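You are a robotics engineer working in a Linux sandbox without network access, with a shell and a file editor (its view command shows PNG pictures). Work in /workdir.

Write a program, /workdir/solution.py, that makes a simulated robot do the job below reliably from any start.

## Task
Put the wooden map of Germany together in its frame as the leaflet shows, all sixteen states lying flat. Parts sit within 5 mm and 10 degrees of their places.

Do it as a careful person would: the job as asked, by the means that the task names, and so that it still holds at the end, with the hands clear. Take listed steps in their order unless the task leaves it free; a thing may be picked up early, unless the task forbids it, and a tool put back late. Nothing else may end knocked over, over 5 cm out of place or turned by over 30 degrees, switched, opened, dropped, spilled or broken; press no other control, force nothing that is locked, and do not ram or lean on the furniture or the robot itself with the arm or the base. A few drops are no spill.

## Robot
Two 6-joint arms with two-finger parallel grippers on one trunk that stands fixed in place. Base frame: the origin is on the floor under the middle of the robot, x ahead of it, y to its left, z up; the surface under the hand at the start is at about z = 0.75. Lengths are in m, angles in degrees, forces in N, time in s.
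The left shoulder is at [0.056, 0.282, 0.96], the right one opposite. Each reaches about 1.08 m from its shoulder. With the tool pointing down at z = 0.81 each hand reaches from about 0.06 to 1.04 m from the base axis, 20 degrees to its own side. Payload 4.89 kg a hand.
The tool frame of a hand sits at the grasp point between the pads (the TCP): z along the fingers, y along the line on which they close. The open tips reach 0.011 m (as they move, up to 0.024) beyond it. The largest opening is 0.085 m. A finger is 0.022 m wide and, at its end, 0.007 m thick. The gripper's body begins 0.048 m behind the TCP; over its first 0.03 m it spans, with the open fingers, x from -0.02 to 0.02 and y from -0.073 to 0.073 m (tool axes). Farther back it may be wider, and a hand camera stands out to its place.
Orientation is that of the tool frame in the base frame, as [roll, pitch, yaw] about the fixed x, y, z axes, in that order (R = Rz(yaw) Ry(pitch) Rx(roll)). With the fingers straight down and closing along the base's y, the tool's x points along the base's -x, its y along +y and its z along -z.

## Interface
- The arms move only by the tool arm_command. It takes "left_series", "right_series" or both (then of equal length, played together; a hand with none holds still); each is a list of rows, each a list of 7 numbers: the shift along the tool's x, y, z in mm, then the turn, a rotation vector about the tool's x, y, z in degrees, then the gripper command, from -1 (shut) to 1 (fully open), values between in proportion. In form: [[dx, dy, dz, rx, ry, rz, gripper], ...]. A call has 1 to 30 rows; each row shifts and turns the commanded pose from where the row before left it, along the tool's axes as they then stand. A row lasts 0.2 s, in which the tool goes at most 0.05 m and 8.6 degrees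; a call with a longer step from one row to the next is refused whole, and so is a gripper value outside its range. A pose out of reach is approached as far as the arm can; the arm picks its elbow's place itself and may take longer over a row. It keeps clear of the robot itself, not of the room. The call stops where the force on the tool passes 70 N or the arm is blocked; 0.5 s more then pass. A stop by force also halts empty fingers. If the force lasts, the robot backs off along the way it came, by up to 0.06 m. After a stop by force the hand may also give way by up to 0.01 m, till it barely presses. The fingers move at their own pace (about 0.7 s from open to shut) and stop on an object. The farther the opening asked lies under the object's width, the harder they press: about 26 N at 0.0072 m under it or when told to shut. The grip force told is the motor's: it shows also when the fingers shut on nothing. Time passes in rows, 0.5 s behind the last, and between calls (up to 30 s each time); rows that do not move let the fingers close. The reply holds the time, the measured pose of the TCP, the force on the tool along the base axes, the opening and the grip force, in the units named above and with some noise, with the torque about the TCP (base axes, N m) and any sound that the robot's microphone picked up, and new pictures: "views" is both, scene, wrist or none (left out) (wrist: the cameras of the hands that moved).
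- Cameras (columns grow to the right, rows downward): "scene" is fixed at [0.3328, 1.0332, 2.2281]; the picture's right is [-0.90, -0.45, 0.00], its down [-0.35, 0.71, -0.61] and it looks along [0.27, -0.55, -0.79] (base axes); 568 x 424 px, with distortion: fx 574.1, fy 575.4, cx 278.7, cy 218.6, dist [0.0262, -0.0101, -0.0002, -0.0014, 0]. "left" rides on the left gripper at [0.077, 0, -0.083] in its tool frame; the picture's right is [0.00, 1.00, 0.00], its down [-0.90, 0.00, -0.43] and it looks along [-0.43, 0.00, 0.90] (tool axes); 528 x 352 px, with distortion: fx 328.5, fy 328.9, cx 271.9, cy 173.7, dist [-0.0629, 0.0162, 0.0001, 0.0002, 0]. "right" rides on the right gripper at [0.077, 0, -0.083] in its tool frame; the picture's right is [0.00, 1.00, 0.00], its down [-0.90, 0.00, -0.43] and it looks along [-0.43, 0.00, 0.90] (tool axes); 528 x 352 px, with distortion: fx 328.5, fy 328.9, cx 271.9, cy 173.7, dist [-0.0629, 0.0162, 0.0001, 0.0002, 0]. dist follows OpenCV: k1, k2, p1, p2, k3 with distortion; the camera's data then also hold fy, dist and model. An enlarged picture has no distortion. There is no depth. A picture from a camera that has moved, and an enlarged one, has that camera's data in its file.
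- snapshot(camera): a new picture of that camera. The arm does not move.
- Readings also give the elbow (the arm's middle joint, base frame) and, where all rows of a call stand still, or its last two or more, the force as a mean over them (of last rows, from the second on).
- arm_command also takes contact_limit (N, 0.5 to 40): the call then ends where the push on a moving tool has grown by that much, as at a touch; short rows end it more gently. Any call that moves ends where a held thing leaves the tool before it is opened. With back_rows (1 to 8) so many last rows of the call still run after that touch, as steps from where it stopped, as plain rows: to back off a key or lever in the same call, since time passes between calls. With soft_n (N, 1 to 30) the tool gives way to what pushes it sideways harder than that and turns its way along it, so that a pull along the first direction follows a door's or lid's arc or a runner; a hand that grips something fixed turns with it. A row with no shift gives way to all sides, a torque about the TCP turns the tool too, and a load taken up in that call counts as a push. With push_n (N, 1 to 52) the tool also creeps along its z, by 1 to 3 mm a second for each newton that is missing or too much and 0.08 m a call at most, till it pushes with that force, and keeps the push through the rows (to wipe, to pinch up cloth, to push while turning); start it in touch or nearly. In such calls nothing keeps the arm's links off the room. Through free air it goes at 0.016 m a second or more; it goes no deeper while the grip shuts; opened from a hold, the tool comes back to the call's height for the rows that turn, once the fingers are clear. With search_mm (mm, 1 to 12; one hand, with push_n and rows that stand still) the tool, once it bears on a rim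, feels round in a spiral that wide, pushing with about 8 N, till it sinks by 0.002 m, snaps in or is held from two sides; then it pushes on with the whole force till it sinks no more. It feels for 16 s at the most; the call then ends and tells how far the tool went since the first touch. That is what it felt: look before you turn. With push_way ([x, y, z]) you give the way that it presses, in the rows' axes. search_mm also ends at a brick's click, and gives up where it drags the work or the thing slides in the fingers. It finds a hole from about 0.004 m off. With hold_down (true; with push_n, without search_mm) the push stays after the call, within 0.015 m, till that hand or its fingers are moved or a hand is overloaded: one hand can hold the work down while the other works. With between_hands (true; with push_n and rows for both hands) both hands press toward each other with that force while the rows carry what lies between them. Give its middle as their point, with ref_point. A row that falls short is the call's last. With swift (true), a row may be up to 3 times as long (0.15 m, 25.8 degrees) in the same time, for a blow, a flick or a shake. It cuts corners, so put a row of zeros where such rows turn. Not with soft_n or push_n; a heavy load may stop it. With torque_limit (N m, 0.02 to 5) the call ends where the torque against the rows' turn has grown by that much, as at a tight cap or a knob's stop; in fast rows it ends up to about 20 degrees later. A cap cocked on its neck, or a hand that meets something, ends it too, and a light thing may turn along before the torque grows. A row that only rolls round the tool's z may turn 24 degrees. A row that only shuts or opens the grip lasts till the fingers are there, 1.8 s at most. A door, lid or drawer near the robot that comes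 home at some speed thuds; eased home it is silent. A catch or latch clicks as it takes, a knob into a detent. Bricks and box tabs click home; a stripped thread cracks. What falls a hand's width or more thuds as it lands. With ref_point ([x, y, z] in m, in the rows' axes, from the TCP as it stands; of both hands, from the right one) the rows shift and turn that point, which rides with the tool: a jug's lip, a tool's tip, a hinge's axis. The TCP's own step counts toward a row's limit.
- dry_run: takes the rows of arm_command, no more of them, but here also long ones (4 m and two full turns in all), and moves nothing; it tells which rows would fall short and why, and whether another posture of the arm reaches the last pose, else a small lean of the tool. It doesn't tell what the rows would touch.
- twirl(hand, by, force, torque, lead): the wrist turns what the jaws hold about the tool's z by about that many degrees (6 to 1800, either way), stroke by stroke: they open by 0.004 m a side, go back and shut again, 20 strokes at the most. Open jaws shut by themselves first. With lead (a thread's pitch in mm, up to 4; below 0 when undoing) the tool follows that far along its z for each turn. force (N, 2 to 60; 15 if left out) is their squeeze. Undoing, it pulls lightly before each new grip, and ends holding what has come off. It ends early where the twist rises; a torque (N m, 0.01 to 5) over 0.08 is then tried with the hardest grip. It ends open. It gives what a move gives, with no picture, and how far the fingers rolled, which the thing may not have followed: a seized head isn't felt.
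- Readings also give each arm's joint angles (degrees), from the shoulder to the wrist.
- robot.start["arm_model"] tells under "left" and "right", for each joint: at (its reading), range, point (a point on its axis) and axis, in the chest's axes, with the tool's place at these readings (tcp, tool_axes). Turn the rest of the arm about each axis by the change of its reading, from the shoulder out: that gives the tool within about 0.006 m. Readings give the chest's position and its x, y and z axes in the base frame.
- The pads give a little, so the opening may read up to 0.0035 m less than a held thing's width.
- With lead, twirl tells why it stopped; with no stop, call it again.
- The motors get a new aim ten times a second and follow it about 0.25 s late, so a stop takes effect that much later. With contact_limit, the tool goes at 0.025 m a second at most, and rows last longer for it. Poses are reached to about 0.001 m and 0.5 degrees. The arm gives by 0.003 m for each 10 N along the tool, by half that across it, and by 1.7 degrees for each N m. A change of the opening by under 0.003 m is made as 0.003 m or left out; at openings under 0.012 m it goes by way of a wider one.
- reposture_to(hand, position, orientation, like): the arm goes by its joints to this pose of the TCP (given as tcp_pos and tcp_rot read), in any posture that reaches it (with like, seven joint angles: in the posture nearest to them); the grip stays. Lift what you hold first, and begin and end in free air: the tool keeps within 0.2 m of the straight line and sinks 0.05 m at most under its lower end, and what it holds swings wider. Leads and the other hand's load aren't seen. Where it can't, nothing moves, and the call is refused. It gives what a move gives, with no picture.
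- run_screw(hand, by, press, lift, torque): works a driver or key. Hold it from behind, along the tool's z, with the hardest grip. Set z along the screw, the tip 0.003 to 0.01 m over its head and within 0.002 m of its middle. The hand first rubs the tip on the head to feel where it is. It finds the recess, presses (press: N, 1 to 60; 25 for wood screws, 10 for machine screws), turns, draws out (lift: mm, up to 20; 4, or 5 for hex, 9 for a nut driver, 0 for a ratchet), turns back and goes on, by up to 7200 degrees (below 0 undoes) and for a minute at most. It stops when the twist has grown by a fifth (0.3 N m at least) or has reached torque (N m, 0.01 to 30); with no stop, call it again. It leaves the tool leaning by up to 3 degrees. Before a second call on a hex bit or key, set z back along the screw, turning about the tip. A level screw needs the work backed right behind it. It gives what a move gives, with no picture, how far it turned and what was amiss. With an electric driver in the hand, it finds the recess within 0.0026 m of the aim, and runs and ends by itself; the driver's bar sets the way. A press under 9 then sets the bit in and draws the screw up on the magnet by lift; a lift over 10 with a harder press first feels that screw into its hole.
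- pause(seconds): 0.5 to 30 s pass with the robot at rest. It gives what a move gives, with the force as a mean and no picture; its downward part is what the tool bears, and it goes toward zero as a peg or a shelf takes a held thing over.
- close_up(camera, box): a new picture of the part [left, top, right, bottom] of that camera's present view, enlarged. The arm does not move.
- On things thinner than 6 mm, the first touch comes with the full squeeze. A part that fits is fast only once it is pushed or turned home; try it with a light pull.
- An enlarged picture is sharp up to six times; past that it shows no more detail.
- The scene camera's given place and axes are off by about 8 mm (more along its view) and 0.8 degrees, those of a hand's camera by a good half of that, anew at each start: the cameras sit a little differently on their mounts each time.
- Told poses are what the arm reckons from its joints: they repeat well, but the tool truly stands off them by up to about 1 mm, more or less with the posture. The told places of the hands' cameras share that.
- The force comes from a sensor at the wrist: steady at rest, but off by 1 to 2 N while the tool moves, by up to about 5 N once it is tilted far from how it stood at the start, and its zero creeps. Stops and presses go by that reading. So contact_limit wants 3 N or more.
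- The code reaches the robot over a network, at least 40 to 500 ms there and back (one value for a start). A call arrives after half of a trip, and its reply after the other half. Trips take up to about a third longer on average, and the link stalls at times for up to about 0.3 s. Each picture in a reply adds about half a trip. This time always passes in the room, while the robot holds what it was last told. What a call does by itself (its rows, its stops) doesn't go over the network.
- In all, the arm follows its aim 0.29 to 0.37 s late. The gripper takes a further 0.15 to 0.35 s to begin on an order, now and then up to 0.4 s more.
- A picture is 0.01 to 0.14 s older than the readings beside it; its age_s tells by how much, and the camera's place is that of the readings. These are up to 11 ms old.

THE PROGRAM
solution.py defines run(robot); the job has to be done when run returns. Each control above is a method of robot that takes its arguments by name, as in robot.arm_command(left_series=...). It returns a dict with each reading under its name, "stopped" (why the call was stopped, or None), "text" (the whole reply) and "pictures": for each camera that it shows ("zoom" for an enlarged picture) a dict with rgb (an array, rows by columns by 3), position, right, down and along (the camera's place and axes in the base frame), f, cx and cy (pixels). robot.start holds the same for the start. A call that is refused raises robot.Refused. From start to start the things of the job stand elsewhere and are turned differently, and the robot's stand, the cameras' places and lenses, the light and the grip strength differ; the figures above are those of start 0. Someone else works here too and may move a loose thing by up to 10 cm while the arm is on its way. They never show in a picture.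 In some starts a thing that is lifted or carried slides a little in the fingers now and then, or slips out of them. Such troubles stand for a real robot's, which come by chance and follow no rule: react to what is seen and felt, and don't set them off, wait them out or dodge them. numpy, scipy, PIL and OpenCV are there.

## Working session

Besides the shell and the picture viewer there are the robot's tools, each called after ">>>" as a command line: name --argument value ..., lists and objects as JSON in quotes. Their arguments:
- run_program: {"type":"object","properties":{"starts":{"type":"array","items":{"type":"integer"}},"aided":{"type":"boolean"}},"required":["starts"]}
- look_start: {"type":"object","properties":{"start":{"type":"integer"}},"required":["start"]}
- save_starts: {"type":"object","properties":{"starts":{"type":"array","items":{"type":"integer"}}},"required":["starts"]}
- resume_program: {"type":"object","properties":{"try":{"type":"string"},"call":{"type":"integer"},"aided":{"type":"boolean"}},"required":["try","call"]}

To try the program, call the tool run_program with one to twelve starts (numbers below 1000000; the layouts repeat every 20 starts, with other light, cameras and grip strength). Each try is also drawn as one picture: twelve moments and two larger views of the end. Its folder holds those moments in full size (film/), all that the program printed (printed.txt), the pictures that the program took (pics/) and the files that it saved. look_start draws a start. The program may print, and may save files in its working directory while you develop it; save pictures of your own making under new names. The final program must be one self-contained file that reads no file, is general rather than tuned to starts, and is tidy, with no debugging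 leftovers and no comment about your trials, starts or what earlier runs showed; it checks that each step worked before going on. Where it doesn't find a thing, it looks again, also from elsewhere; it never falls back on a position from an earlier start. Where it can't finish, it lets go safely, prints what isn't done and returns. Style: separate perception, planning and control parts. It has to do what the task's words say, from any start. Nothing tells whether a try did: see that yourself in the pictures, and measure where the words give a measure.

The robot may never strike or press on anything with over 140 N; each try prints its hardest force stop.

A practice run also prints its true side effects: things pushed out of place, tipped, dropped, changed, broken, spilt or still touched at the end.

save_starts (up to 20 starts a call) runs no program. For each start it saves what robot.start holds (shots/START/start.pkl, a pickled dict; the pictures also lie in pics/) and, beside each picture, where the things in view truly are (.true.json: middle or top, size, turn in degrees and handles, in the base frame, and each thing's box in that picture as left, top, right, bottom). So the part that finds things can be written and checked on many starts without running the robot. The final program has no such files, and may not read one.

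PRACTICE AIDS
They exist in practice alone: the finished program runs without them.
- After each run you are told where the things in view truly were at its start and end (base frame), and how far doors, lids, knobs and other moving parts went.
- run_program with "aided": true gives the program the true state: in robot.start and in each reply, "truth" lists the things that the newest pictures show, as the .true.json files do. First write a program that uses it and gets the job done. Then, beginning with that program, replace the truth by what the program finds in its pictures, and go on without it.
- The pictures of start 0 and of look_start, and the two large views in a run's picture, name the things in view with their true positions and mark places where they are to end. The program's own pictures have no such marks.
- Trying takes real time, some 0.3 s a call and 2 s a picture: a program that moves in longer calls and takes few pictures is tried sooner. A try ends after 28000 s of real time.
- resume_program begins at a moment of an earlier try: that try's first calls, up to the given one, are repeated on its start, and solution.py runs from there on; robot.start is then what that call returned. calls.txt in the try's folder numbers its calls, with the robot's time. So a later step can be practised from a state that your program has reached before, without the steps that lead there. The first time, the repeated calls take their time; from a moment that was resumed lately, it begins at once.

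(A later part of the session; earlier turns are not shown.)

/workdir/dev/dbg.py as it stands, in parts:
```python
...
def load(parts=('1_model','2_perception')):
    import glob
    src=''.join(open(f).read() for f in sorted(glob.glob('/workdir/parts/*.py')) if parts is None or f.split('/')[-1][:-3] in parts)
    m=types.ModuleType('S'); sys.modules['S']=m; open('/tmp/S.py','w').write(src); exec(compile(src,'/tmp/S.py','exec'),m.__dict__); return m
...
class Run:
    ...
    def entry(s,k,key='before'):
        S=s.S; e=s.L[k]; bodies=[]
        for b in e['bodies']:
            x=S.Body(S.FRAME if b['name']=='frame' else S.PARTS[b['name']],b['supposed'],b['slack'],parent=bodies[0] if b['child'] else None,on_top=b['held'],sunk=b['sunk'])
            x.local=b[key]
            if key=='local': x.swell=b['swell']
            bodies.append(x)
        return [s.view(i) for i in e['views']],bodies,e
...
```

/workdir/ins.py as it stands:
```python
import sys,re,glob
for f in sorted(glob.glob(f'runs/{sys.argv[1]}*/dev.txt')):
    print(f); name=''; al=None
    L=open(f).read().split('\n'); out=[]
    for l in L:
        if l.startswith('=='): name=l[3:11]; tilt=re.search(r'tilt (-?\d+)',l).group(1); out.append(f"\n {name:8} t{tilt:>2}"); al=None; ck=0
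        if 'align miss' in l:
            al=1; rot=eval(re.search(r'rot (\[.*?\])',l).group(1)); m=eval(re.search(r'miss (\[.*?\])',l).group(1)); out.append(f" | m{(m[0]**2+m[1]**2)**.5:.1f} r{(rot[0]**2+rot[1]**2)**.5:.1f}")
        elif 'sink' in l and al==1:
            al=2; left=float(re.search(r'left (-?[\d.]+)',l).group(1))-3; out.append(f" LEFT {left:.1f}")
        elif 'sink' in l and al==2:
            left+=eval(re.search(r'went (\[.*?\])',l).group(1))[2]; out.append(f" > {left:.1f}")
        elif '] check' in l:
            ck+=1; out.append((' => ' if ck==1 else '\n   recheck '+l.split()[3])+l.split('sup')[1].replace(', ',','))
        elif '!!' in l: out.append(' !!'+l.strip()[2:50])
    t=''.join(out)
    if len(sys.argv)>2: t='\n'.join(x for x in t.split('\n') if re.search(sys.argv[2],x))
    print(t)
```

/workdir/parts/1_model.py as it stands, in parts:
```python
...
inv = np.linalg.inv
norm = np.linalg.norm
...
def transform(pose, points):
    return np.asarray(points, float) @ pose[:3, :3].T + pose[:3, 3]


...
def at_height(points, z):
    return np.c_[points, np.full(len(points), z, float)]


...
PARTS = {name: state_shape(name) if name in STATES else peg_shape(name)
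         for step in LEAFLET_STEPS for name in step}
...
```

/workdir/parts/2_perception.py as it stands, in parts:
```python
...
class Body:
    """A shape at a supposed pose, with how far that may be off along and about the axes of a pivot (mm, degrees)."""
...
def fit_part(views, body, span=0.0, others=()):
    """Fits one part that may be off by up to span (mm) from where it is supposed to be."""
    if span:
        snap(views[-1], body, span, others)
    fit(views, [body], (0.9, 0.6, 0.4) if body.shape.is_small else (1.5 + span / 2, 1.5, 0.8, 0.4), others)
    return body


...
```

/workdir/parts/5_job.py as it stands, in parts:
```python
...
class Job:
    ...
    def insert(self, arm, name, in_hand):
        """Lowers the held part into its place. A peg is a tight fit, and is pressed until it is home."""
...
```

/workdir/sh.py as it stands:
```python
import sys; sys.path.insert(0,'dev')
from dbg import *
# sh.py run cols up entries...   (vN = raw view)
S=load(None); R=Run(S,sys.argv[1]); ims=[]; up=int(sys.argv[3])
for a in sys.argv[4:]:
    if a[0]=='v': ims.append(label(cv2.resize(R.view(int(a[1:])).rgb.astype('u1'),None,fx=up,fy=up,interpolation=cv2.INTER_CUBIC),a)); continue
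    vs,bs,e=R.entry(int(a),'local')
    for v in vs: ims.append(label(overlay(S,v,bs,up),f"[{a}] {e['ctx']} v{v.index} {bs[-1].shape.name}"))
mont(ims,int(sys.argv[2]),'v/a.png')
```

>>> run_program --starts '[201,207,209,212]' --aided true

```text
start 201: the program ran to its end; ended at 1660 s after 811 calls; force stops 0; side effects: none; picture: runs/014_start201/film.png
truly, at the start (base frame, m): map frame middle [0.656, -0.003, 0.757], turned -89.0 degrees; bavaria piece middle [0.571, 0.245, 0.766], turned -22.0 degrees; lower saxony piece middle [0.576, -0.231, 0.766], turned 165.0 degrees; north rhine-westphalia piece middle [0.776, -0.382, 0.766], turned -88.0 degrees; baden-wuerttemberg piece middle [0.788, 0.231, 0.766], turned -160.0 degrees; brandenburg piece middle [0.568, 0.387, 0.766], turned -155.0 degrees; mecklenburg piece middle [0.554, -0.379, 0.766], turned -95.0 degrees; saxony-anhalt piece middle [0.936, -0.303, 0.762], turned -21.0 degrees; hesse piece middle [0.774, 0.388, 0.766], turned -43.0 degrees; rhineland-palatinate piece middle [0.67, 0.388, 0.766], turned -33.0 degrees; saxony piece middle [0.615, -0.387, 0.766], turned -99.0 degrees; thuringia piece middle [0.732, -0.298, 0.766], turned -105.0 degrees; schleswig-holstein piece middle [0.744, 0.313, 0.766], turned -114.0 degrees; saarland piece middle [0.681, 0.282, 0.766], turned -73.0 degrees; hamburg peg middle [0.802, -0.304, 0.766], turned -149.0 degrees; bremen peg middle [0.706, -0.371, 0.766], turned 142.0 degrees
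truly, at the end (base frame, m): map frame middle [0.656, -0.003, 0.757], turned -89.0 degrees; bavaria piece middle [0.57, -0.029, 0.77], turned -88.0 degrees; lower saxony piece middle [0.716, 0.032, 0.77], turned -89.0 degrees; north rhine-westphalia piece middle [0.666, 0.067, 0.77], turned -89.0 degrees; baden-wuerttemberg piece middle [0.558, 0.031, 0.77], turned -89.0 degrees; brandenburg piece middle [0.711, -0.066, 0.77], turned -88.0 degrees; mecklenburg piece middle [0.767, -0.051, 0.77], turned -89.0 degrees; saxony-anhalt piece middle [0.692, -0.036, 0.77], turned -88.0 degrees; hesse piece middle [0.633, 0.033, 0.77], turned -88.0 degrees; rhineland-palatinate piece middle [0.608, 0.075, 0.77], turned -88.0 degrees; saxony piece middle [0.651, -0.078, 0.77], turned -89.0 degrees; thuringia piece middle [0.65, -0.023, 0.77], turned -88.0 degrees; schleswig-holstein piece middle [0.776, 0.016, 0.77], turned -88.0 degrees; saarland piece middle [0.584, 0.084, 0.77], turned -86.0 degrees; hamburg peg middle [0.777, -0.3, 0.762], turned -87.0 degrees; bremen peg middle [0.733, 0.04, 0.77], turned 168.0 degrees
North Rhine-Westphalia: dropped
Saxony-Anhalt: dropped
Brandenburg: dropped
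Lower Saxony: dropped
Mecklenburg: dropped
Schleswig-Holstein: dropped
Bavaria: dropped
Baden-Wuerttemberg: dropped
Rhineland-Palatinate: dropped
Hesse: dropped
Hesse: it is not where it was
Thuringia: dropped
Saxony: dropped
Hamburg: it is not where it was
Hamburg: it is not to be seen
Hamburg: it is not to be seen
Hamburg: it is not to be seen
Not in the frame: Hamburg
robot time 1660, real 1963, cpu 247, pictures 299

start 207: the program ran to its end; ended at 1114 s after 628 calls; force stops 0; side effects: none; picture: runs/014_start207/film.png
truly, at the start (base frame, m): map frame middle [0.678, 0.055, 0.757], turned -90.0 degrees; bavaria piece middle [0.576, 0.303, 0.766], turned -21.0 degrees; lower saxony piece middle [0.574, -0.173, 0.766], turned -157.0 degrees; north rhine-westphalia piece middle [0.776, -0.332, 0.766], turned -88.0 degrees; baden-wuerttemberg piece middle [0.794, 0.293, 0.766], turned -159.0 degrees; brandenburg piece middle [0.571, 0.445, 0.766], turned -154.0 degrees; mecklenburg piece middle [0.554, -0.329, 0.766], turned -95.0 degrees; saxony-anhalt piece middle [0.781, -0.189, 0.766], turned -150.0 degrees; hesse piece middle [0.776, 0.449, 0.766], turned -42.0 degrees; rhineland-palatinate piece middle [0.673, 0.448, 0.766], turned -32.0 degrees; saxony piece middle [0.615, -0.337, 0.766], turned -99.0 degrees; thuringia piece middle [0.732, -0.248, 0.766], turned -105.0 degrees; schleswig-holstein piece middle [0.748, 0.374, 0.766], turned -113.0 degrees; saarland piece middle [0.685, 0.341, 0.766], turned -72.0 degrees; hamburg peg middle [0.803, -0.254, 0.766], turned -149.0 degrees; bremen peg middle [0.662, -0.234, 0.766], turned -108.0 degrees
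truly, at the end (base frame, m): map frame middle [0.678, 0.055, 0.757], turned -90.0 degrees; bavaria piece middle [0.591, 0.031, 0.77], turned -90.0 degrees; lower saxony piece middle [0.738, 0.088, 0.77], turned -90.0 degrees; north rhine-westphalia piece middle [0.69, 0.125, 0.77], turned -90.0 degrees; baden-wuerttemberg piece middle [0.581, 0.091, 0.77], turned -90.0 degrees; brandenburg piece middle [0.729, -0.008, 0.77], turned -91.0 degrees; mecklenburg piece middle [0.787, 0.004, 0.77], turned -90.0 degrees; saxony-anhalt piece middle [0.713, 0.021, 0.77], turned -90.0 degrees; hesse piece middle [0.656, 0.09, 0.77], turned -90.0 degrees; rhineland-palatinate piece middle [0.632, 0.134, 0.77], turned -90.0 degrees; saxony piece middle [0.671, -0.02, 0.77], turned -91.0 degrees; thuringia piece middle [0.672, 0.035, 0.77], turned -90.0 degrees; schleswig-holstein piece middle [0.798, 0.071, 0.77], turned -90.0 degrees; saarland piece middle [0.609, 0.144, 0.77], turned -90.0 degrees; hamburg peg middle [0.773, 0.067, 0.77], turned -118.0 degrees; bremen peg middle [0.756, 0.095, 0.77], turned -75.0 degrees
North Rhine-Westphalia: dropped
Saxony-Anhalt: dropped
Brandenburg: dropped
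Lower Saxony: dropped
Mecklenburg: dropped
Schleswig-Holstein: the fingers missed the knob
Schleswig-Holstein: dropped
Bavaria: dropped
Baden-Wuerttemberg: dropped
Rhineland-Palatinate: dropped
Hesse: dropped
Thuringia: dropped
Saxony: dropped
Berlin: it is not where it was
All sixteen states lie in the frame.
robot time 1114, real 1396, cpu 61, pictures 174

start 209: the program ran to its end; ended at 982 s after 569 calls; force stops 0; side effects: none; picture: runs/014_start209/film.png
truly, at the start (base frame, m): map frame middle [0.766, -0.098, 0.757], turned -87.0 degrees; bavaria piece middle [0.676, 0.154, 0.766], turned -21.0 degrees; lower saxony piece middle [0.674, -0.323, 0.766], turned -157.0 degrees; north rhine-westphalia piece middle [0.877, -0.482, 0.766], turned -88.0 degrees; baden-wuerttemberg piece middle [0.893, 0.143, 0.766], turned -159.0 degrees; brandenburg piece middle [0.671, 0.295, 0.766], turned -154.0 degrees; mecklenburg piece middle [0.654, -0.478, 0.766], turned -95.0 degrees; saxony-anhalt piece middle [1.014, -0.338, 0.762], turned 95.0 degrees; hesse piece middle [0.881, 0.414, 0.762], turned -89.0 degrees; rhineland-palatinate piece middle [0.773, 0.298, 0.766], turned -32.0 degrees; saxony piece middle [0.691, -0.593, 0.762], turned -65.0 degrees; thuringia piece middle [0.87, -0.375, 0.766], turned 102.0 degrees; schleswig-holstein piece middle [0.848, 0.224, 0.766], turned -113.0 degrees; saarland piece middle [0.785, 0.192, 0.766], turned -72.0 degrees; hamburg peg middle [0.734, -0.461, 0.766], turned 24.0 degrees; bremen peg middle [0.784, -0.48, 0.766], turned 64.0 degrees
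truly, at the end (base frame, m): map frame middle [0.766, -0.098, 0.757], turned -87.0 degrees; bavaria piece middle [0.681, -0.127, 0.77], turned -87.0 degrees; lower saxony piece middle [0.824, -0.062, 0.77], turned -86.0 degrees; north rhine-westphalia piece middle [0.774, -0.028, 0.77], turned -87.0 degrees; baden-wuerttemberg piece middle [0.668, -0.068, 0.77], turned -86.0 degrees; brandenburg piece middle [0.823, -0.159, 0.77], turned -87.0 degrees; mecklenburg piece middle [0.879, -0.143, 0.77], turned -87.0 degrees; saxony-anhalt piece middle [0.803, -0.13, 0.77], turned -87.0 degrees; hesse piece middle [0.742, -0.063, 0.77], turned -87.0 degrees; rhineland-palatinate piece middle [0.716, -0.022, 0.77], turned -88.0 degrees; saxony piece middle [0.764, -0.174, 0.77], turned -87.0 degrees; thuringia piece middle [0.761, -0.118, 0.77], turned -87.0 degrees; schleswig-holstein piece middle [0.885, -0.076, 0.77], turned -87.0 degrees; saarland piece middle [0.693, -0.013, 0.77], turned -87.0 degrees; hamburg peg middle [0.86, -0.082, 0.77], turned 56.0 degrees; bremen peg middle [0.841, -0.054, 0.77], turned 94.0 degrees
North Rhine-Westphalia: dropped
Saxony-Anhalt: dropped
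Brandenburg: dropped
Lower Saxony: dropped
Mecklenburg: dropped
Schleswig-Holstein: dropped
Bavaria: dropped
Baden-Wuerttemberg: dropped
Rhineland-Palatinate: dropped
Hesse: dropped
Thuringia: dropped
Saxony: dropped
All sixteen states lie in the frame.
robot time 982, real 1238, cpu 54, pictures 152

start 212: the program ran to its end; ended at 997 s after 554 calls; force stops 0; side effects: none; picture: runs/014_start212/film.png
truly, at the start (base frame, m): map frame middle [0.742, 0.004, 0.757], turned -90.0 degrees; bavaria piece middle [0.676, 0.253, 0.766], turned -21.0 degrees; lower saxony piece middle [0.674, -0.223, 0.766], turned -157.0 degrees; north rhine-westphalia piece middle [0.876, -0.382, 0.766], turned -88.0 degrees; baden-wuerttemberg piece middle [0.894, 0.242, 0.766], turned -159.0 degrees; brandenburg piece middle [0.671, 0.394, 0.766], turned -154.0 degrees; mecklenburg piece middle [0.654, -0.379, 0.766], turned -95.0 degrees; saxony-anhalt piece middle [1.014, -0.215, 0.762], turned 151.0 degrees; hesse piece middle [0.876, 0.399, 0.766], turned -42.0 degrees; rhineland-palatinate piece middle [0.773, 0.398, 0.766], turned -32.0 degrees; saxony piece middle [0.715, -0.387, 0.766], turned -99.0 degrees; thuringia piece middle [0.832, -0.298, 0.766], turned -105.0 degrees; schleswig-holstein piece middle [0.848, 0.324, 0.766], turned -113.0 degrees; saarland piece middle [0.785, 0.291, 0.766], turned -72.0 degrees; hamburg peg middle [0.776, -0.407, 0.766], turned -93.0 degrees; bremen peg middle [0.762, -0.284, 0.766], turned -108.0 degrees
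truly, at the end (base frame, m): map frame middle [0.742, 0.004, 0.757], turned -90.0 degrees; bavaria piece middle [0.656, -0.019, 0.77], turned -90.0 degrees; lower saxony piece middle [0.804, 0.036, 0.77], turned -91.0 degrees; north rhine-westphalia piece middle [0.755, 0.074, 0.77], turned -90.0 degrees; baden-wuerttemberg piece middle [0.646, 0.04, 0.77], turned -90.0 degrees; brandenburg piece middle [0.795, -0.06, 0.77], turned -90.0 degrees; mecklenburg piece middle [0.852, -0.047, 0.77], turned -90.0 degrees; saxony-anhalt piece middle [0.778, -0.031, 0.77], turned -90.0 degrees; hesse piece middle [0.72, 0.04, 0.77], turned -90.0 degrees; rhineland-palatinate piece middle [0.696, 0.083, 0.77], turned -89.0 degrees; saxony piece middle [0.735, -0.071, 0.77], turned -90.0 degrees; thuringia piece middle [0.736, -0.016, 0.77], turned -91.0 degrees; schleswig-holstein piece middle [0.862, 0.019, 0.77], turned -90.0 degrees; saarland piece middle [0.674, 0.093, 0.77], turned -90.0 degrees; hamburg peg middle [0.838, 0.015, 0.77], turned -63.0 degrees; bremen peg middle [0.821, 0.044, 0.77], turned -78.0 degrees
North Rhine-Westphalia: dropped
Saxony-Anhalt: dropped
Brandenburg: dropped
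Lower Saxony: it is not where it was
Lower Saxony: dropped
Mecklenburg: stopped in row 5 (right hand): the held thing left the tool; the commanded pose is now the measured one
Schleswig-Holstein: dropped
Bavaria: dropped
Baden-Wuerttemberg: dropped
Rhineland-Palatinate: dropped
Hesse: dropped
Thuringia: dropped
Saxony: dropped
All sixteen states lie in the frame.
robot time 997, real 1256, cpu 56, pictures 152
```

```bash
cd /workdir && grep -n "spot Hamburg\|== Hamburg" runs/014_start201/dev.txt | head -8; grep -n "DROP" runs/014_start201/dev.txt; python3 ins.py 014 '!!|LEFT [3-9]' | cut -c1-260
```

```text
295:== Hamburg right cost 2.3 tilt -0 heading 1->31 direct True t=1002.5 cpu=62
306:spot Hamburg at [802.0, -304.0, 750.0] -> False last v138 t=1011.4 cpu=66
315:spot Hamburg at [862.0, -254.0, 750.0] -> False last v142 t=1019.5 cpu=71
322:spot Hamburg at [742.0, -354.0, 750.0] -> False last v145 t=1028.8 cpu=75
329:spot Hamburg at [862.0, -354.0, 750.0] -> False last v148 t=1035.8 cpu=79
336:spot Hamburg at [742.0, -254.0, 750.0] -> False last v151 t=1043.9 cpu=83
348:spot Hamburg at [585.0, -5.0, 762.0] -> False last v157 t=1074.6 cpu=87
357:spot Hamburg at [725.0, -1.0, 762.0] -> False last v161 t=1080.5 cpu=93
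18:  DROP North Rhine-Westphalia row 3/13 hand [729.0, -157.0, 830.0] view 22
37:  DROP Saxony-Anhalt row 3/14 hand [777.0, -249.0, 829.0] view 29
58:  DROP Brandenburg row 9/14 hand [675.0, -50.0, 829.0] view 37
77:  DROP Lower Saxony row 1/15 hand [600.0, -154.0, 830.0] view 44
96:  DROP Mecklenburg row 6/11 hand [745.0, -89.0, 830.0] view 51
115:  DROP Schleswig-Holstein row 7/9 hand [786.0, 24.0, 832.0] view 58
133:  DROP Bavaria row 9/10 hand [578.0, -28.0, 830.0] view 65
158:  DROP Baden-Wuerttemberg row 3/10 hand [638.0, 94.0, 830.0] view 74
191:  DROP Rhineland-Palatinate row 8/10 hand [615.0, 79.0, 829.0] view 89
211:  DROP Hesse row 7/11 hand [643.0, 30.0, 830.0] view 96
238:  DROP Thuringia row 2/9 hand [680.0, -114.0, 830.0] view 107
256:  DROP Saxony row 3/9 hand [645.0, -148.0, 830.0] view 114
runs/014_start201/dev.txt
 Bavaria  t-0 =>  1.00/276 off [-1.7,1.6,0.2,0.1,-0.1,0.7] !! check: it does not lie well in its place t=515.
   recheck Bavaria 1.00/276 off [-1.8,1.6,0.0,0.2,0.2,0.6] !! check: it does not lie well in its place t=519.
 Hesse le t-0 !! take: it is not where it was t=759.3
 Berlin l t-0 | m0.3 r1.9 LEFT 6.2 > 0.5 =>  1.00/167 off [0.6,0.3,0.7,-0.4,-0.1,-0.0]
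 Bremen r t-0 | m0.2 r0.4 LEFT 5.6 > 0.1 =>  0.71/168 off [-0.5,0.4,-0.1,-0.0,-0.5,-0.0]
 Hamburg  t-0 !! take: it is not where it was t=1008.6 =>  0.60/166 off [-0.4,-0.7,-0.5,-0.2,0.4,0.0] !! check: it does not lie well in its place t=1060
   recheck Hamburg 0.55/166 off [-1.0,-0.4,-0.4,-0.4,-0.1,0.0] !! check: it does not lie well in its place t=1064
   recheck Hamburg 0.52/166 off [-0.3,-0.7,-0.6,-0.1,-0.3,0.0] !! check: it does not lie well in its place t=1248
   recheck Hamburg 0.58/164 off [-0.7,-0.7,-0.1,-0.3,-0.2,-0.0] !! check: it does not lie well in its place t=1253
   recheck Hamburg 0.56/165 off [-0.5,-0.7,-0.3,0.0,0.4,-0.0] !! check: it does not lie well in its place t=1440
   recheck Hamburg 0.58/166 off [-0.7,-0.5,-0.6,0.2,-0.3,0.0] !! check: it does not lie well in its place t=1445
   recheck Rhineland- 0.74/125 off [-0.2,-1.4,1.6,-3.1,-0.2,-0.1] !! check: it does not lie well in its place t=1631
runs/014_start207/dev.txt
 Schleswi t-0 !! take: the fingers missed the knob t=387.1
 Berlin l t-0 !! take: it is not where it was t=853.8
 Berlin l t-0 | m0.1 r0.3 LEFT 4.6 > 0.3 =>  1.00/167 off [-0.1,-1.1,2.1,-0.0,0.1,0.0]
 Bremen r t-0 | m0.1 r0.1 LEFT 4.6 > -0.1 =>  0.78/167 off [-0.3,0.0,0.1,-0.1,-0.0,0.0]
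   recheck Rhineland- 0.82/125 off [-0.6,-2.0,1.9,-4.7,1.5,1.1] !! check: it does not lie well in its place t=988.
   recheck Rhineland- 0.87/118 off [-0.4,-0.9,2.3,1.5,-0.6,0.1] !! check: it does not lie well in its place t=992.
   recheck Rhineland- 0.82/125 off [-0.7,-2.1,2.0,-4.5,1.7,1.1] !! check: it does not lie well in its place t=1017
   recheck Rhineland- 0.86/117 off [-0.4,-0.9,2.4,1.4,-0.6,0.1] !! check: it does not lie well in its place t=1021
runs/014_start209/dev.txt
 Bavaria  t-0 =>  1.00/249 off [-1.8,1.3,0.1,-0.1,0.2,-1.5] !! check: it does not lie well in its place t=504.
   recheck Bavaria 1.00/255 off [-1.7,1.3,0.2,-0.1,0.1,-1.5] !! check: it does not lie well in its place t=508.
 Berlin r t-12 | m0.1 r0.5 LEFT 4.9 > 0.2 =>  1.00/168 off [-0.1,0.2,0.8,-0.5,-0.2,-0.0]
 Bremen r t-0 | m0.2 r0.2 LEFT 4.1 > 0.0 =>  0.71/166 off [-0.0,-0.2,-0.1,0.1,0.0,-0.0]
runs/014_start212/dev.txt
 Lower Sa t-0 !! take: it is not where it was t=270.5
 Lower Sa t-0 =>  0.98/242 off [2.3,-2.4,8.4,-5.8,-1.5,-0.7] !! check: it does not lie well in its place t=319.
   recheck Lower 0.97/274 off [2.4,-2.3,8.4,-6.0,-1.5,-0.6] !! check: it does not lie well in its place t=323.
 Mecklenb t-0 !! follow: stopped in row 5 (right hand): the held !! move: stopped in row 5 (right hand): the held t
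 Berlin l t-6 | m0.1 r0.6 LEFT 5.4 > 0.3 =>  1.00/166 off [-0.0,0.0,0.5,-0.3,0.1,-0.0]
 Bremen r t-6 | m0.2 r0.4 LEFT 3.8 > 0.4 =>  0.89/167 off [-0.1,0.4,0.2,0.0,-0.2,0.0]
```

```bash
cd /workdir && grep -n -A45 "== Hamburg" runs/014_start207/dev.txt | tail -38 | cut -c1-190; grep -n -B12 -A8 "check.*Rhineland- sup 0.74" runs/014_start201/dev.txt | cut -c1-190 | tail -22
```

```text
295-      sink 13.0 went [0.2, 0.0, -10.0] left 3.0 F [-0.3, 0.6, 0.8] op 12.2
296-     [154] register v138 frame 1.00/118 [-0.2, 0.0, -0.2, 0.0, -0.0, -0.0] nb 0.9 0.9 1.0 0.9 1.0 1.0 1.0 1.0 1.0 0.9 0.9
297-  [155] check v138 Hamburg sup 0.92/165 off [-0.5, -0.2, 0.2, -0.3, -0.2, 0.0]
298-     [156] register v140 frame 1.00/205 [1.5, 1.1, -0.4, 0.2, 0.1, -0.1] nb 1.0 1.0 0.7 0.8 1.0 1.0 0.5 0.7 1.0 0.8
299-     [157] register v141 frame 1.00/140 [-0.3, -0.5, -0.1, -0.1, -0.1, 0.0] nb 0.9 0.8 0.8 0.6 1.0 0.9 1.0 0.8 1.0 1.0 0.8 1.0 0.9 0.8
300-     [158] register v142 frame 1.00/90 [0.0, -0.1, -0.1, 0.1, -0.0, 0.1] nb 0.9 0.9 0.9 1.0 0.9 1.0 1.0 1.0 0.9 0.9 0.9 0.8
301-  [159] check v142 Lower Saxo sup 0.70/237 off [-0.1, 0.2, -0.3, 0.5, -0.4, 0.2]
302-recheck Lower Saxony -> True loose False t=981.1
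303-     [160] register v143 frame 0.98/125 [-0.1, 0.1, -0.1, -0.1, -0.1, -0.0] nb 1.0 1.0 1.0 1.0 0.5 0.4 0.9 0.8
304-  [161] check v143 Schleswig- sup 0.73/111 off [-0.2, 0.0, 0.1, -0.7, -0.1, -0.0]
305-recheck Schleswig-Holstein -> True loose False t=983.3
306-     [162] register v144 frame 0.99/161 [-0.0, 0.2, 0.4, 0.1, -0.1, -0.0] nb 1.0 0.8 1.0 0.8 0.9 1.0 0.9 0.7
307-  [163] check v144 Saarland sup 1.00/201 off [-0.3, -0.5, 0.7, -0.2, 0.7, 0.5]
308-recheck Saarland -> True loose False t=986.2
309-     [164] register v146 frame 1.00/69 [-0.2, -0.0, 0.1, 0.1, -0.1, -0.0] nb 1.0 0.9 0.7 1.0 1.0 0.9 1.0 0.7 0.6 1.0
310-  [165] check v146 Rhineland- sup 0.82/125 off [-0.6, -2.0, 1.9, -4.7, 1.5, 1.1]
311-  !! check: it does not lie well in its place t=988.6
312-     [166] register v147 frame 0.97/213 [0.2, 0.2, -0.2, 0.1, 0.2, 0.1] nb 1.0 0.9 0.8 1.0 1.0 1.0 0.9 0.8 0.9
313-  [167] check v147 Rhineland- sup 0.87/118 off [-0.4, -0.9, 2.3, 1.5, -0.6, 0.1]
314-  !! check: it does not lie well in its place t=992.1
315-recheck Rhineland-Palatinate -> False loose True t=992.1
316-     [168] register v148 frame 1.00/105 [-1.4, -0.9, 0.6, -0.2, 0.1, -0.0] nb 0.8 1.0 1.0 1.0 1.0 1.0 1.0 0.6 0.8 0.9 1.0
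317-  [169] check v148 Berlin sup 1.00/168 off [-0.1, -0.9, 1.6, 0.2, 0.1, -0.0]
318-recheck Berlin -> True loose False t=1002.8
319-     [170] register v150 frame 0.98/88 [1.5, 0.7, -0.7, -0.0, 0.0, 0.0] nb 0.9 0.8 0.9 1.0 1.0 1.0 1.0 0.8 0.7 0.8 0.3
320-  [171] check v150 Bremen sup 0.81/166 off [-0.3, 0.2, -0.1, 0.1, -0.0, 0.0]
321-recheck Bremen -> True loose False t=1012.6
322-     [172] register v152 frame 1.00/102 [-0.1, -0.2, 0.1, 0.0, 0.0, 0.0] nb 0.9 1.0 0.9 1.0 1.0 0.8 0.8 0.6 0.7
323-  [173] check v152 Hamburg sup 0.88/165 off [-0.5, -0.2, 0.2, -0.2, -0.3, 0.0]
324-recheck Hamburg -> True loose False t=1015.0
325-inspected t=1015.0
326-     [174] register v154 frame 1.00/56 [-0.2, 0.2, 0.1, 0.2, -0.3, -0.1] nb 1.0 0.9 0.7 1.0 1.0 0.9 1.0 0.7 0.6 1.0
327-  [175] check v154 Rhineland- sup 0.82/125 off [-0.7, -2.1, 2.0, -4.5, 1.7, 1.1]
328-  !! check: it does not lie well in its place t=1017.9
329-     [176] register v155 frame 0.98/227 [0.0, 0.1, -0.0, 0.1, 0.2, 0.1] nb 1.0 0.9 0.8 1.0 1.0 1.0 0.9 0.8 0.9
330-  [177] check v155 Rhineland- sup 0.86/117 off [-0.4, -0.9, 2.4, 1.4, -0.6, 0.1]
331-  !! check: it does not lie well in its place t=1021.5
332-recheck Rhineland-Palatinate -> False loose True t=1021.5
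617-     [414] register v287 frame 1.00/218 [-0.7, 0.8, 0.8, -0.0, 0.1, -0.2] nb 1.0 1.0 0.3 0.8 1.0 0.9 1.0 0.8 0.7 0.9 1.0
618-     [415] register v288 frame 0.99/154 [-0.3, -0.1, -0.1, 0.0, -0.1, 0.1] nb 0.9 0.9 0.8 0.9 1.0 0.7 0.9 1.0 1.0 1.0 0.8 1.0 0.8
619-     [416] register v289 frame 1.00/75 [0.1, 0.5, 0.6, -0.1, 0.2, 0.0] nb 1.0 0.9 0.8 1.0 0.8 1.0 1.0 1.0 0.9 1.0 0.7
620-  [417] check v289 Brandenbur sup 0.98/181 off [0.4, 1.1, -0.7, 0.9, 0.7, 0.4]
621-recheck Brandenburg -> True loose False t=1615.2
622-     [418] register v290 frame 1.00/120 [0.7, -1.1, -0.8, -0.0, -0.1, 0.1] nb 1.0 0.9 1.0 1.0 0.4 0.9
623-  [419] check v290 Schleswig- sup 0.92/118 off [-0.4, 0.8, -0.3, 0.2, 0.5, 0.1]
624-recheck Schleswig-Holstein -> True loose False t=1625.2
625-     [420] register v291 frame 1.00/139 [-0.1, 0.1, -0.2, -0.1, -0.0, 0.1] nb 1.0 0.8 0.9 1.0 0.9 1.0 1.0 0.6
626-  [421] check v291 Saarland sup 0.99/201 off [0.1, -0.8, 0.1, 0.4, 0.8, 2.5]
627-recheck Saarland -> True loose False t=1628.4
628-     [422] register v293 frame 1.00/43 [0.0, 0.2, -0.1, 0.1, 0.0, -0.0] nb 1.0 0.8 0.9 0.9 1.0 1.0 1.0 0.6 0.9
629:  [423] check v293 Rhineland- sup 0.74/125 off [-0.2, -1.4, 1.6, -3.1, -0.2, -0.1]
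630-  !! check: it does not lie well in its place t=1631.1
631-     [424] register v294 frame 1.00/188 [-0.0, -0.3, -0.1, 0.1, 0.0, -0.0] nb 1.0 0.8 0.9 1.0 1.0 1.0 1.0 0.7 1.0
632-  [425] check v294 Rhineland- sup 0.90/116 off [0.4, -0.4, -0.3, -0.5, -0.5, 0.1]
633-recheck Rhineland-Palatinate -> True loose False t=1634.9
634-     [426] register v295 frame 1.00/76 [-0.6, 1.0, 1.0, 0.0, 0.0, -0.1] nb 0.9 1.0 0.9 1.0 1.0 1.0 0.9 0.6 0.9 0.8
635-  [427] check v295 Berlin sup 1.00/167 off [0.7, 0.4, 0.8, -0.4, -0.1, -0.0]
636-recheck Berlin -> True loose False t=1644.3
637-     [428] register v297 frame 1.00/88 [0.6, -0.7, -0.8, -0.1, -0.1, 0.2] nb 0.9 0.9 0.9 1.0 1.0 1.0 1.0 0.8 0.9 1.0
```

```bash
cd /workdir && tail -22 runs/014_start207/dev.txt | cut -c1-170; python3 sh.py 014_start207 2 2 v146 165 v147 167
```

```text
     [189] register v163 frame 1.00/91 [1.5, 0.6, -0.4, 0.1, 0.1, 0.1] nb 1.0 0.9 0.9 1.0 0.9 0.9 0.9 1.0 1.0 0.8 1.0 0.7
  [190] check v163 Lower Saxo sup 0.69/237 off [0.0, 0.1, -0.0, 0.5, -0.3, 0.2]
recheck Lower Saxony -> True loose False t=1078.0
     [191] register v164 frame 0.97/128 [-0.3, 0.1, 0.2, -0.1, -0.1, -0.1] nb 1.0 1.0 1.0 1.0 0.5 0.4 0.8 0.8
  [192] check v164 Schleswig- sup 0.71/111 off [-0.1, 0.0, 0.0, -0.7, -0.3, -0.1]
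recheck Schleswig-Holstein -> True loose False t=1080.4
     [193] register v165 frame 0.99/174 [0.0, 0.2, 0.3, 0.1, -0.0, 0.1] nb 1.0 0.8 1.0 0.9 1.0 0.8 1.0 0.8
  [194] check v165 Saarland sup 0.99/202 off [-0.1, -0.8, 0.5, -0.1, 0.8, 0.3]
recheck Saarland -> True loose False t=1083.4
     [195] register v167 frame 1.00/100 [-1.1, -0.9, -0.1, -0.0, 0.0, -0.0] nb 1.0 1.0 1.0 1.0 1.0 1.0 0.6 0.8 1.0 0.9 1.0
  [196] check v167 Berlin sup 1.00/167 off [-0.2, -1.0, 1.6, 0.1, 0.1, -0.0]
recheck Berlin -> True loose False t=1094.3
     [197] register v169 frame 1.00/87 [1.7, 0.7, -0.3, -0.1, 0.1, 0.1] nb 1.0 0.8 1.0 1.0 1.0 1.0 0.8 1.0 0.7 0.8 0.4
  [198] check v169 Bremen sup 0.76/166 off [-0.2, 0.3, -0.1, 0.0, -0.3, 0.0]
recheck Bremen -> True loose False t=1104.2
     [199] register v171 frame 1.00/102 [-0.1, -0.0, 0.1, 0.0, -0.1, 0.0] nb 1.0 0.9 0.9 1.0 1.0 0.8 0.8 0.6 0.7
  [200] check v171 Hamburg sup 0.87/166 off [-0.5, -0.2, 0.3, -0.1, -0.2, 0.0]
recheck Hamburg -> True loose False t=1106.6
     [201] register v173 frame 1.00/74 [-0.2, 0.1, 0.2, -0.0, -0.2, -0.1] nb 1.0 0.9 0.9 0.8 1.0 0.9 0.8 0.6 0.6 1.0
  [202] check v173 Rhineland- sup 0.78/128 off [-0.6, 0.3, 0.9, 1.5, 1.5, 0.1]
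recheck Rhineland-Palatinate -> True loose False t=1109.6
inspected t=1109.6
```

View /workdir/v/a.png

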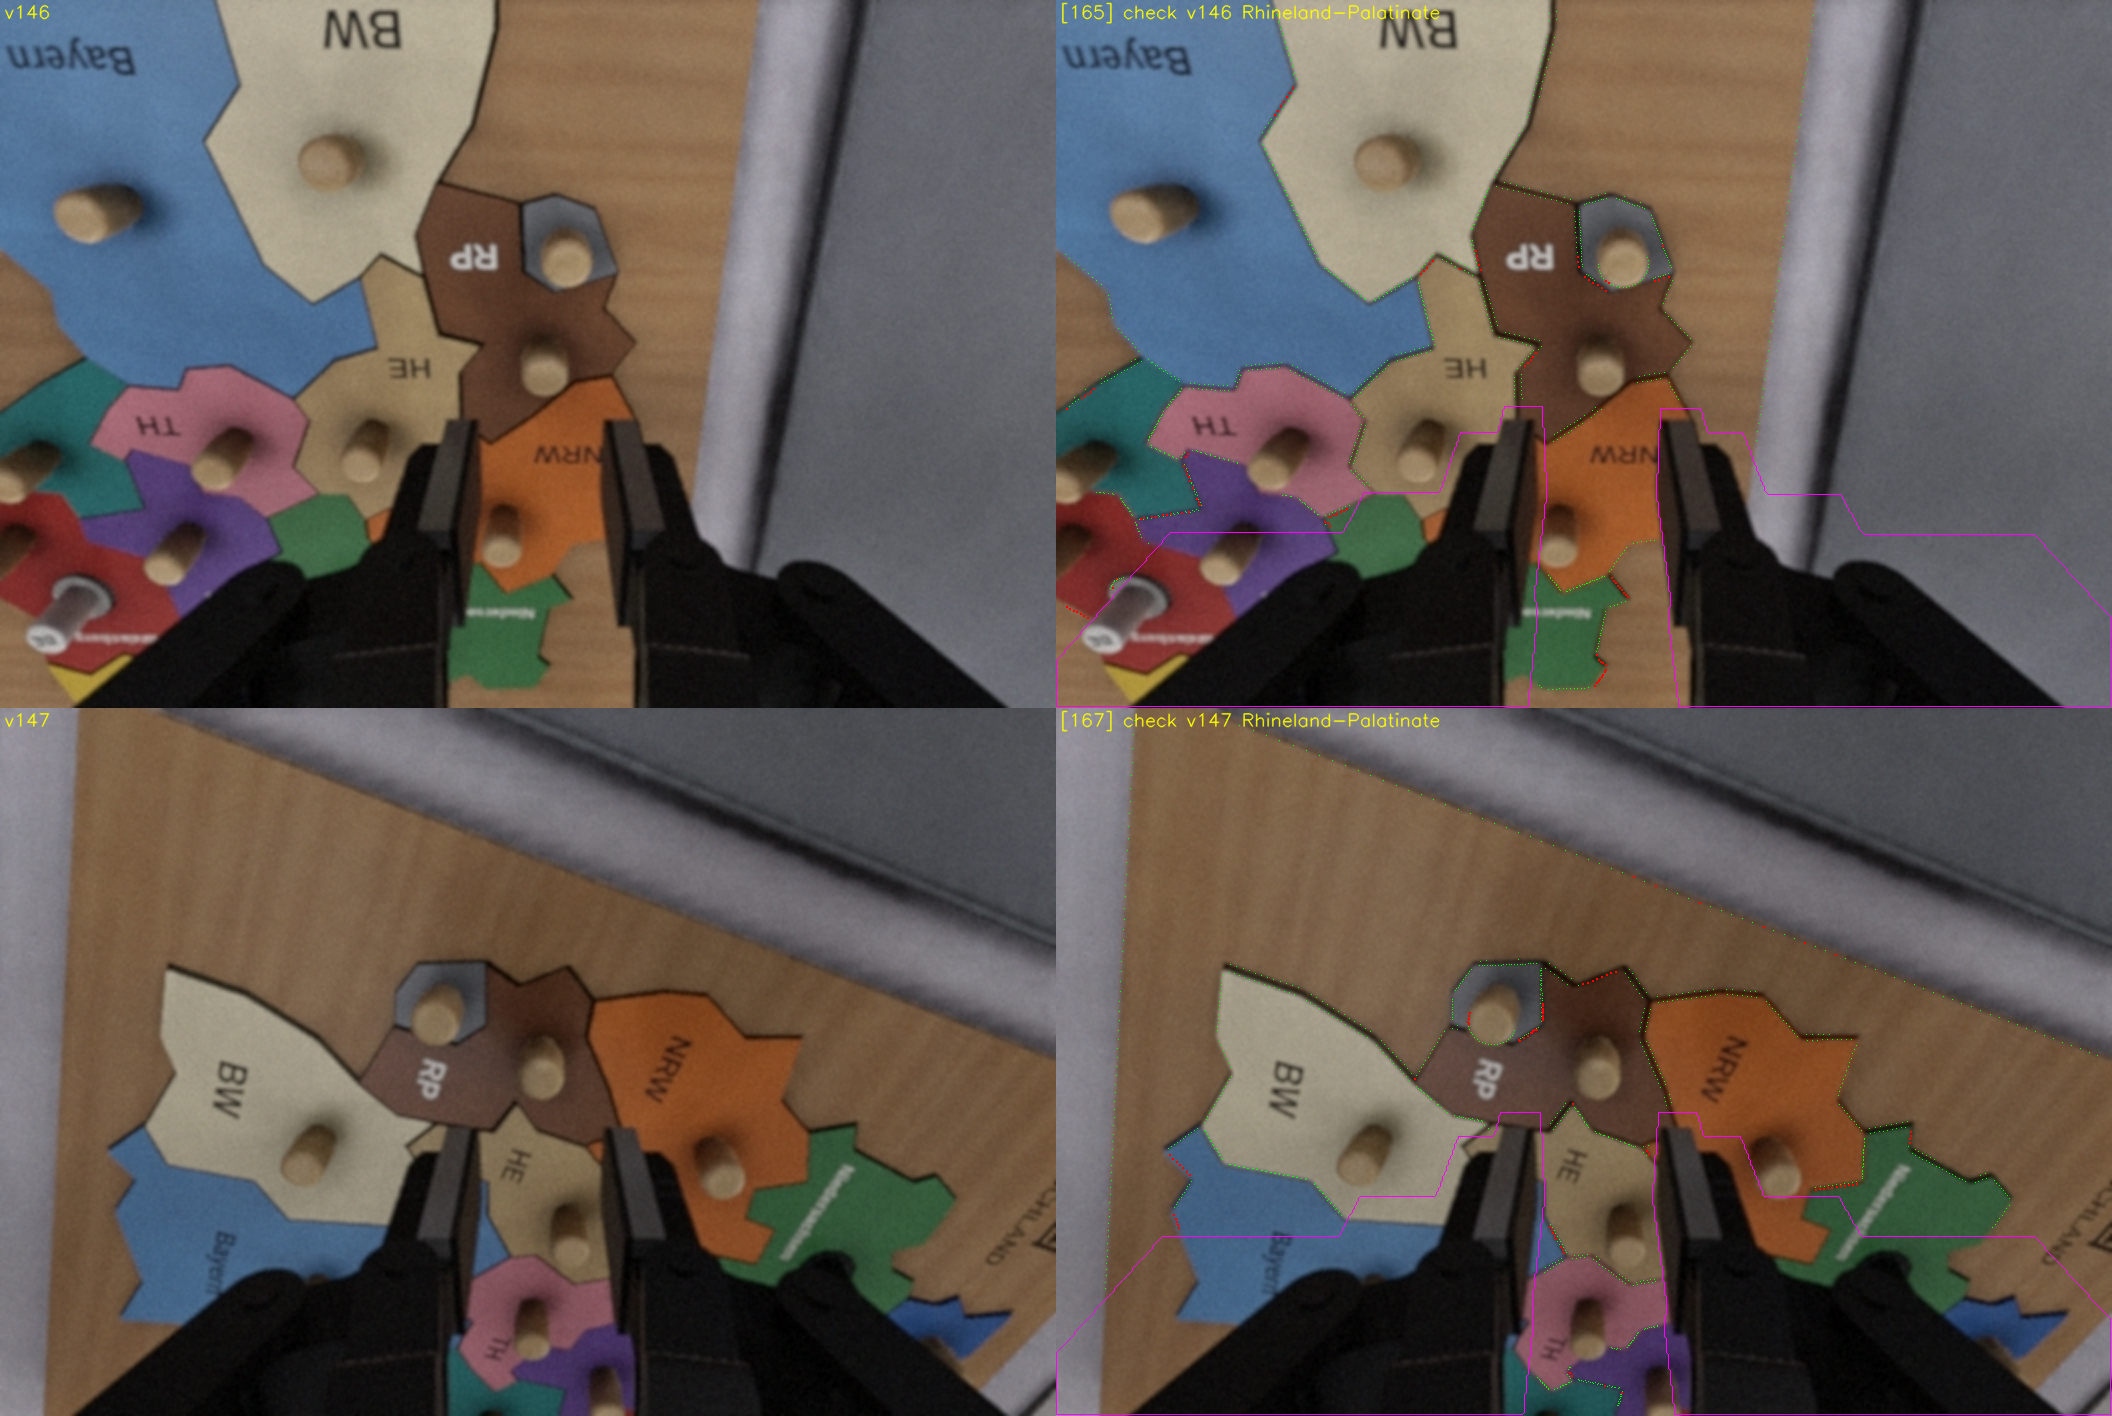

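```bash
cd /workdir && cat > t28.py <<'E'
import sys,time,glob,re; sys.path.insert(0,'dev')
from dbg import *
S=load(None); r=lambda x,n=1: np.round(x,n).tolist()
for f in sorted(glob.glob('runs/01[234]_*/log.pkl')):
    run=f.split('/')[1]; R=Run(S,run); prev=None; n=0
    for k,e in enumerate(R.L):
        if e['ctx']!='check': continue
        name=e['bodies'][-1]['name']
        if prev and R.L[prev]['bodies'][-1]['name']==name and k-prev==2 and n<8 and name not in S.CITIES and e['bodies'][-1]['support']>0.5:
            n+=1
            vs,bs,_=R.entry(k,'local'); v0,b0,e0=R.entry(prev,'local'); sh=S.PARTS[name]; home=e['frame']@sh.home
            for v in v0: v.pose=e['frame']@S.inv(e0['frame'])@v.pose
            def d(b,fr):
                off=S.inv(fr@sh.home)@b.pose; return f"{b.support:.2f} u{np.abs(S.transform(off,S.at_height(sh.outline,0))[:,2]).max():.1f} xy{S.norm(off[:2,3]):.1f}"
            b=S.fit_part(v0+vs,S.Body(sh,home,(2,2,2,3,3,2),sunk=True),span=3,others=bs[:-1])
            print(run[:3],run[-3:],k,name[:8],'|',d(b0[-1],e0['frame']),'|',d(bs[-1],e['frame']),'| joint',d(b,e['frame']))
        prev=k
E
python3 t28.py
```

```text
012 205 270 Rhinelan | 0.00 u2.1 xy1.7 | 0.00 u1.8 xy1.8 | joint 0.42 u3.6 xy1.2
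012 208 78 Rhinelan | 0.00 u4.3 xy1.7 | 0.00 u2.9 xy0.5 | joint 0.85 u2.3 xy0.3
012 208 130 Rhinelan | 0.00 u3.8 xy0.7 | 0.00 u2.7 xy0.7 | joint 0.79 u2.1 xy0.8
013 201 202 Rhinelan | 0.00 u8.2 xy2.6 | 0.00 u8.0 xy2.7 | joint 0.98 u9.4 xy2.9
013 201 204 Rhinelan | 0.00 u8.0 xy2.7 | 0.00 u9.1 xy2.4 | joint 0.91 u9.2 xy2.9
013 201 666 Brandenb | 0.00 u8.2 xy2.1 | 0.00 u8.7 xy1.7 | joint 0.99 u8.9 xy1.7
013 201 675 Brandenb | 0.00 u9.4 xy1.1 | 0.00 u8.2 xy1.2 | joint 0.92 u8.9 xy1.0
013 201 677 Brandenb | 0.00 u8.2 xy1.2 | 0.00 u8.6 xy0.9 | joint 0.97 u8.9 xy0.9
013 201 686 Brandenb | 0.00 u8.8 xy1.2 | 0.00 u8.2 xy1.4 | joint 0.96 u8.8 xy1.1
013 201 688 Brandenb | 0.00 u8.2 xy1.4 | 0.00 u8.7 xy1.0 | joint 0.97 u9.0 xy0.9
013 201 697 Brandenb | 0.00 u7.5 xy1.5 | 0.00 u8.1 xy1.3 | joint 0.96 u7.9 xy1.5
013 204 217 Rhinelan | 0.00 u3.5 xy1.4 | 0.00 u1.6 xy1.0 | joint 0.76 u2.6 xy1.5
013 208 30 Lower Sa | 0.00 u8.3 xy4.3 | 0.00 u8.2 xy4.3 | joint 0.99 u8.5 xy4.3
013 209 62 Bavaria | 0.00 u7.3 xy2.2 | 0.00 u7.1 xy2.4 | joint 0.98 u7.0 xy2.3
013 209 387 Rhinelan | 0.00 u3.7 xy2.1 | 0.00 u5.2 xy2.6 | joint 0.73 u1.4 xy0.9
013 209 389 Rhinelan | 0.00 u5.2 xy2.6 | 0.00 u1.3 xy0.8 | joint 0.88 u1.2 xy0.9
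014 201 71 Bavaria | 0.00 u0.4 xy2.4 | 0.00 u0.4 xy2.4 | joint 1.00 u0.3 xy2.4
014 201 425 Rhinelan | 0.00 u4.2 xy1.4 | 0.00 u0.5 xy0.5 | joint 0.91 u0.4 xy0.5
014 207 167 Rhinelan | 0.00 u5.0 xy2.1 | 0.00 u3.2 xy0.9 | joint 0.88 u0.9 xy1.2
014 207 177 Rhinelan | 0.00 u5.0 xy2.2 | 0.00 u3.3 xy1.0 | joint 0.75 u1.4 xy0.8
014 209 71 Bavaria | 0.00 u0.3 xy2.2 | 0.00 u0.4 xy2.2 | joint 1.00 u0.3 xy2.2
014 212 45 Lower Sa | 0.00 u12.9 xy3.3 | 0.00 u13.0 xy3.3 | joint 0.97 u13.0 xy3.4
```

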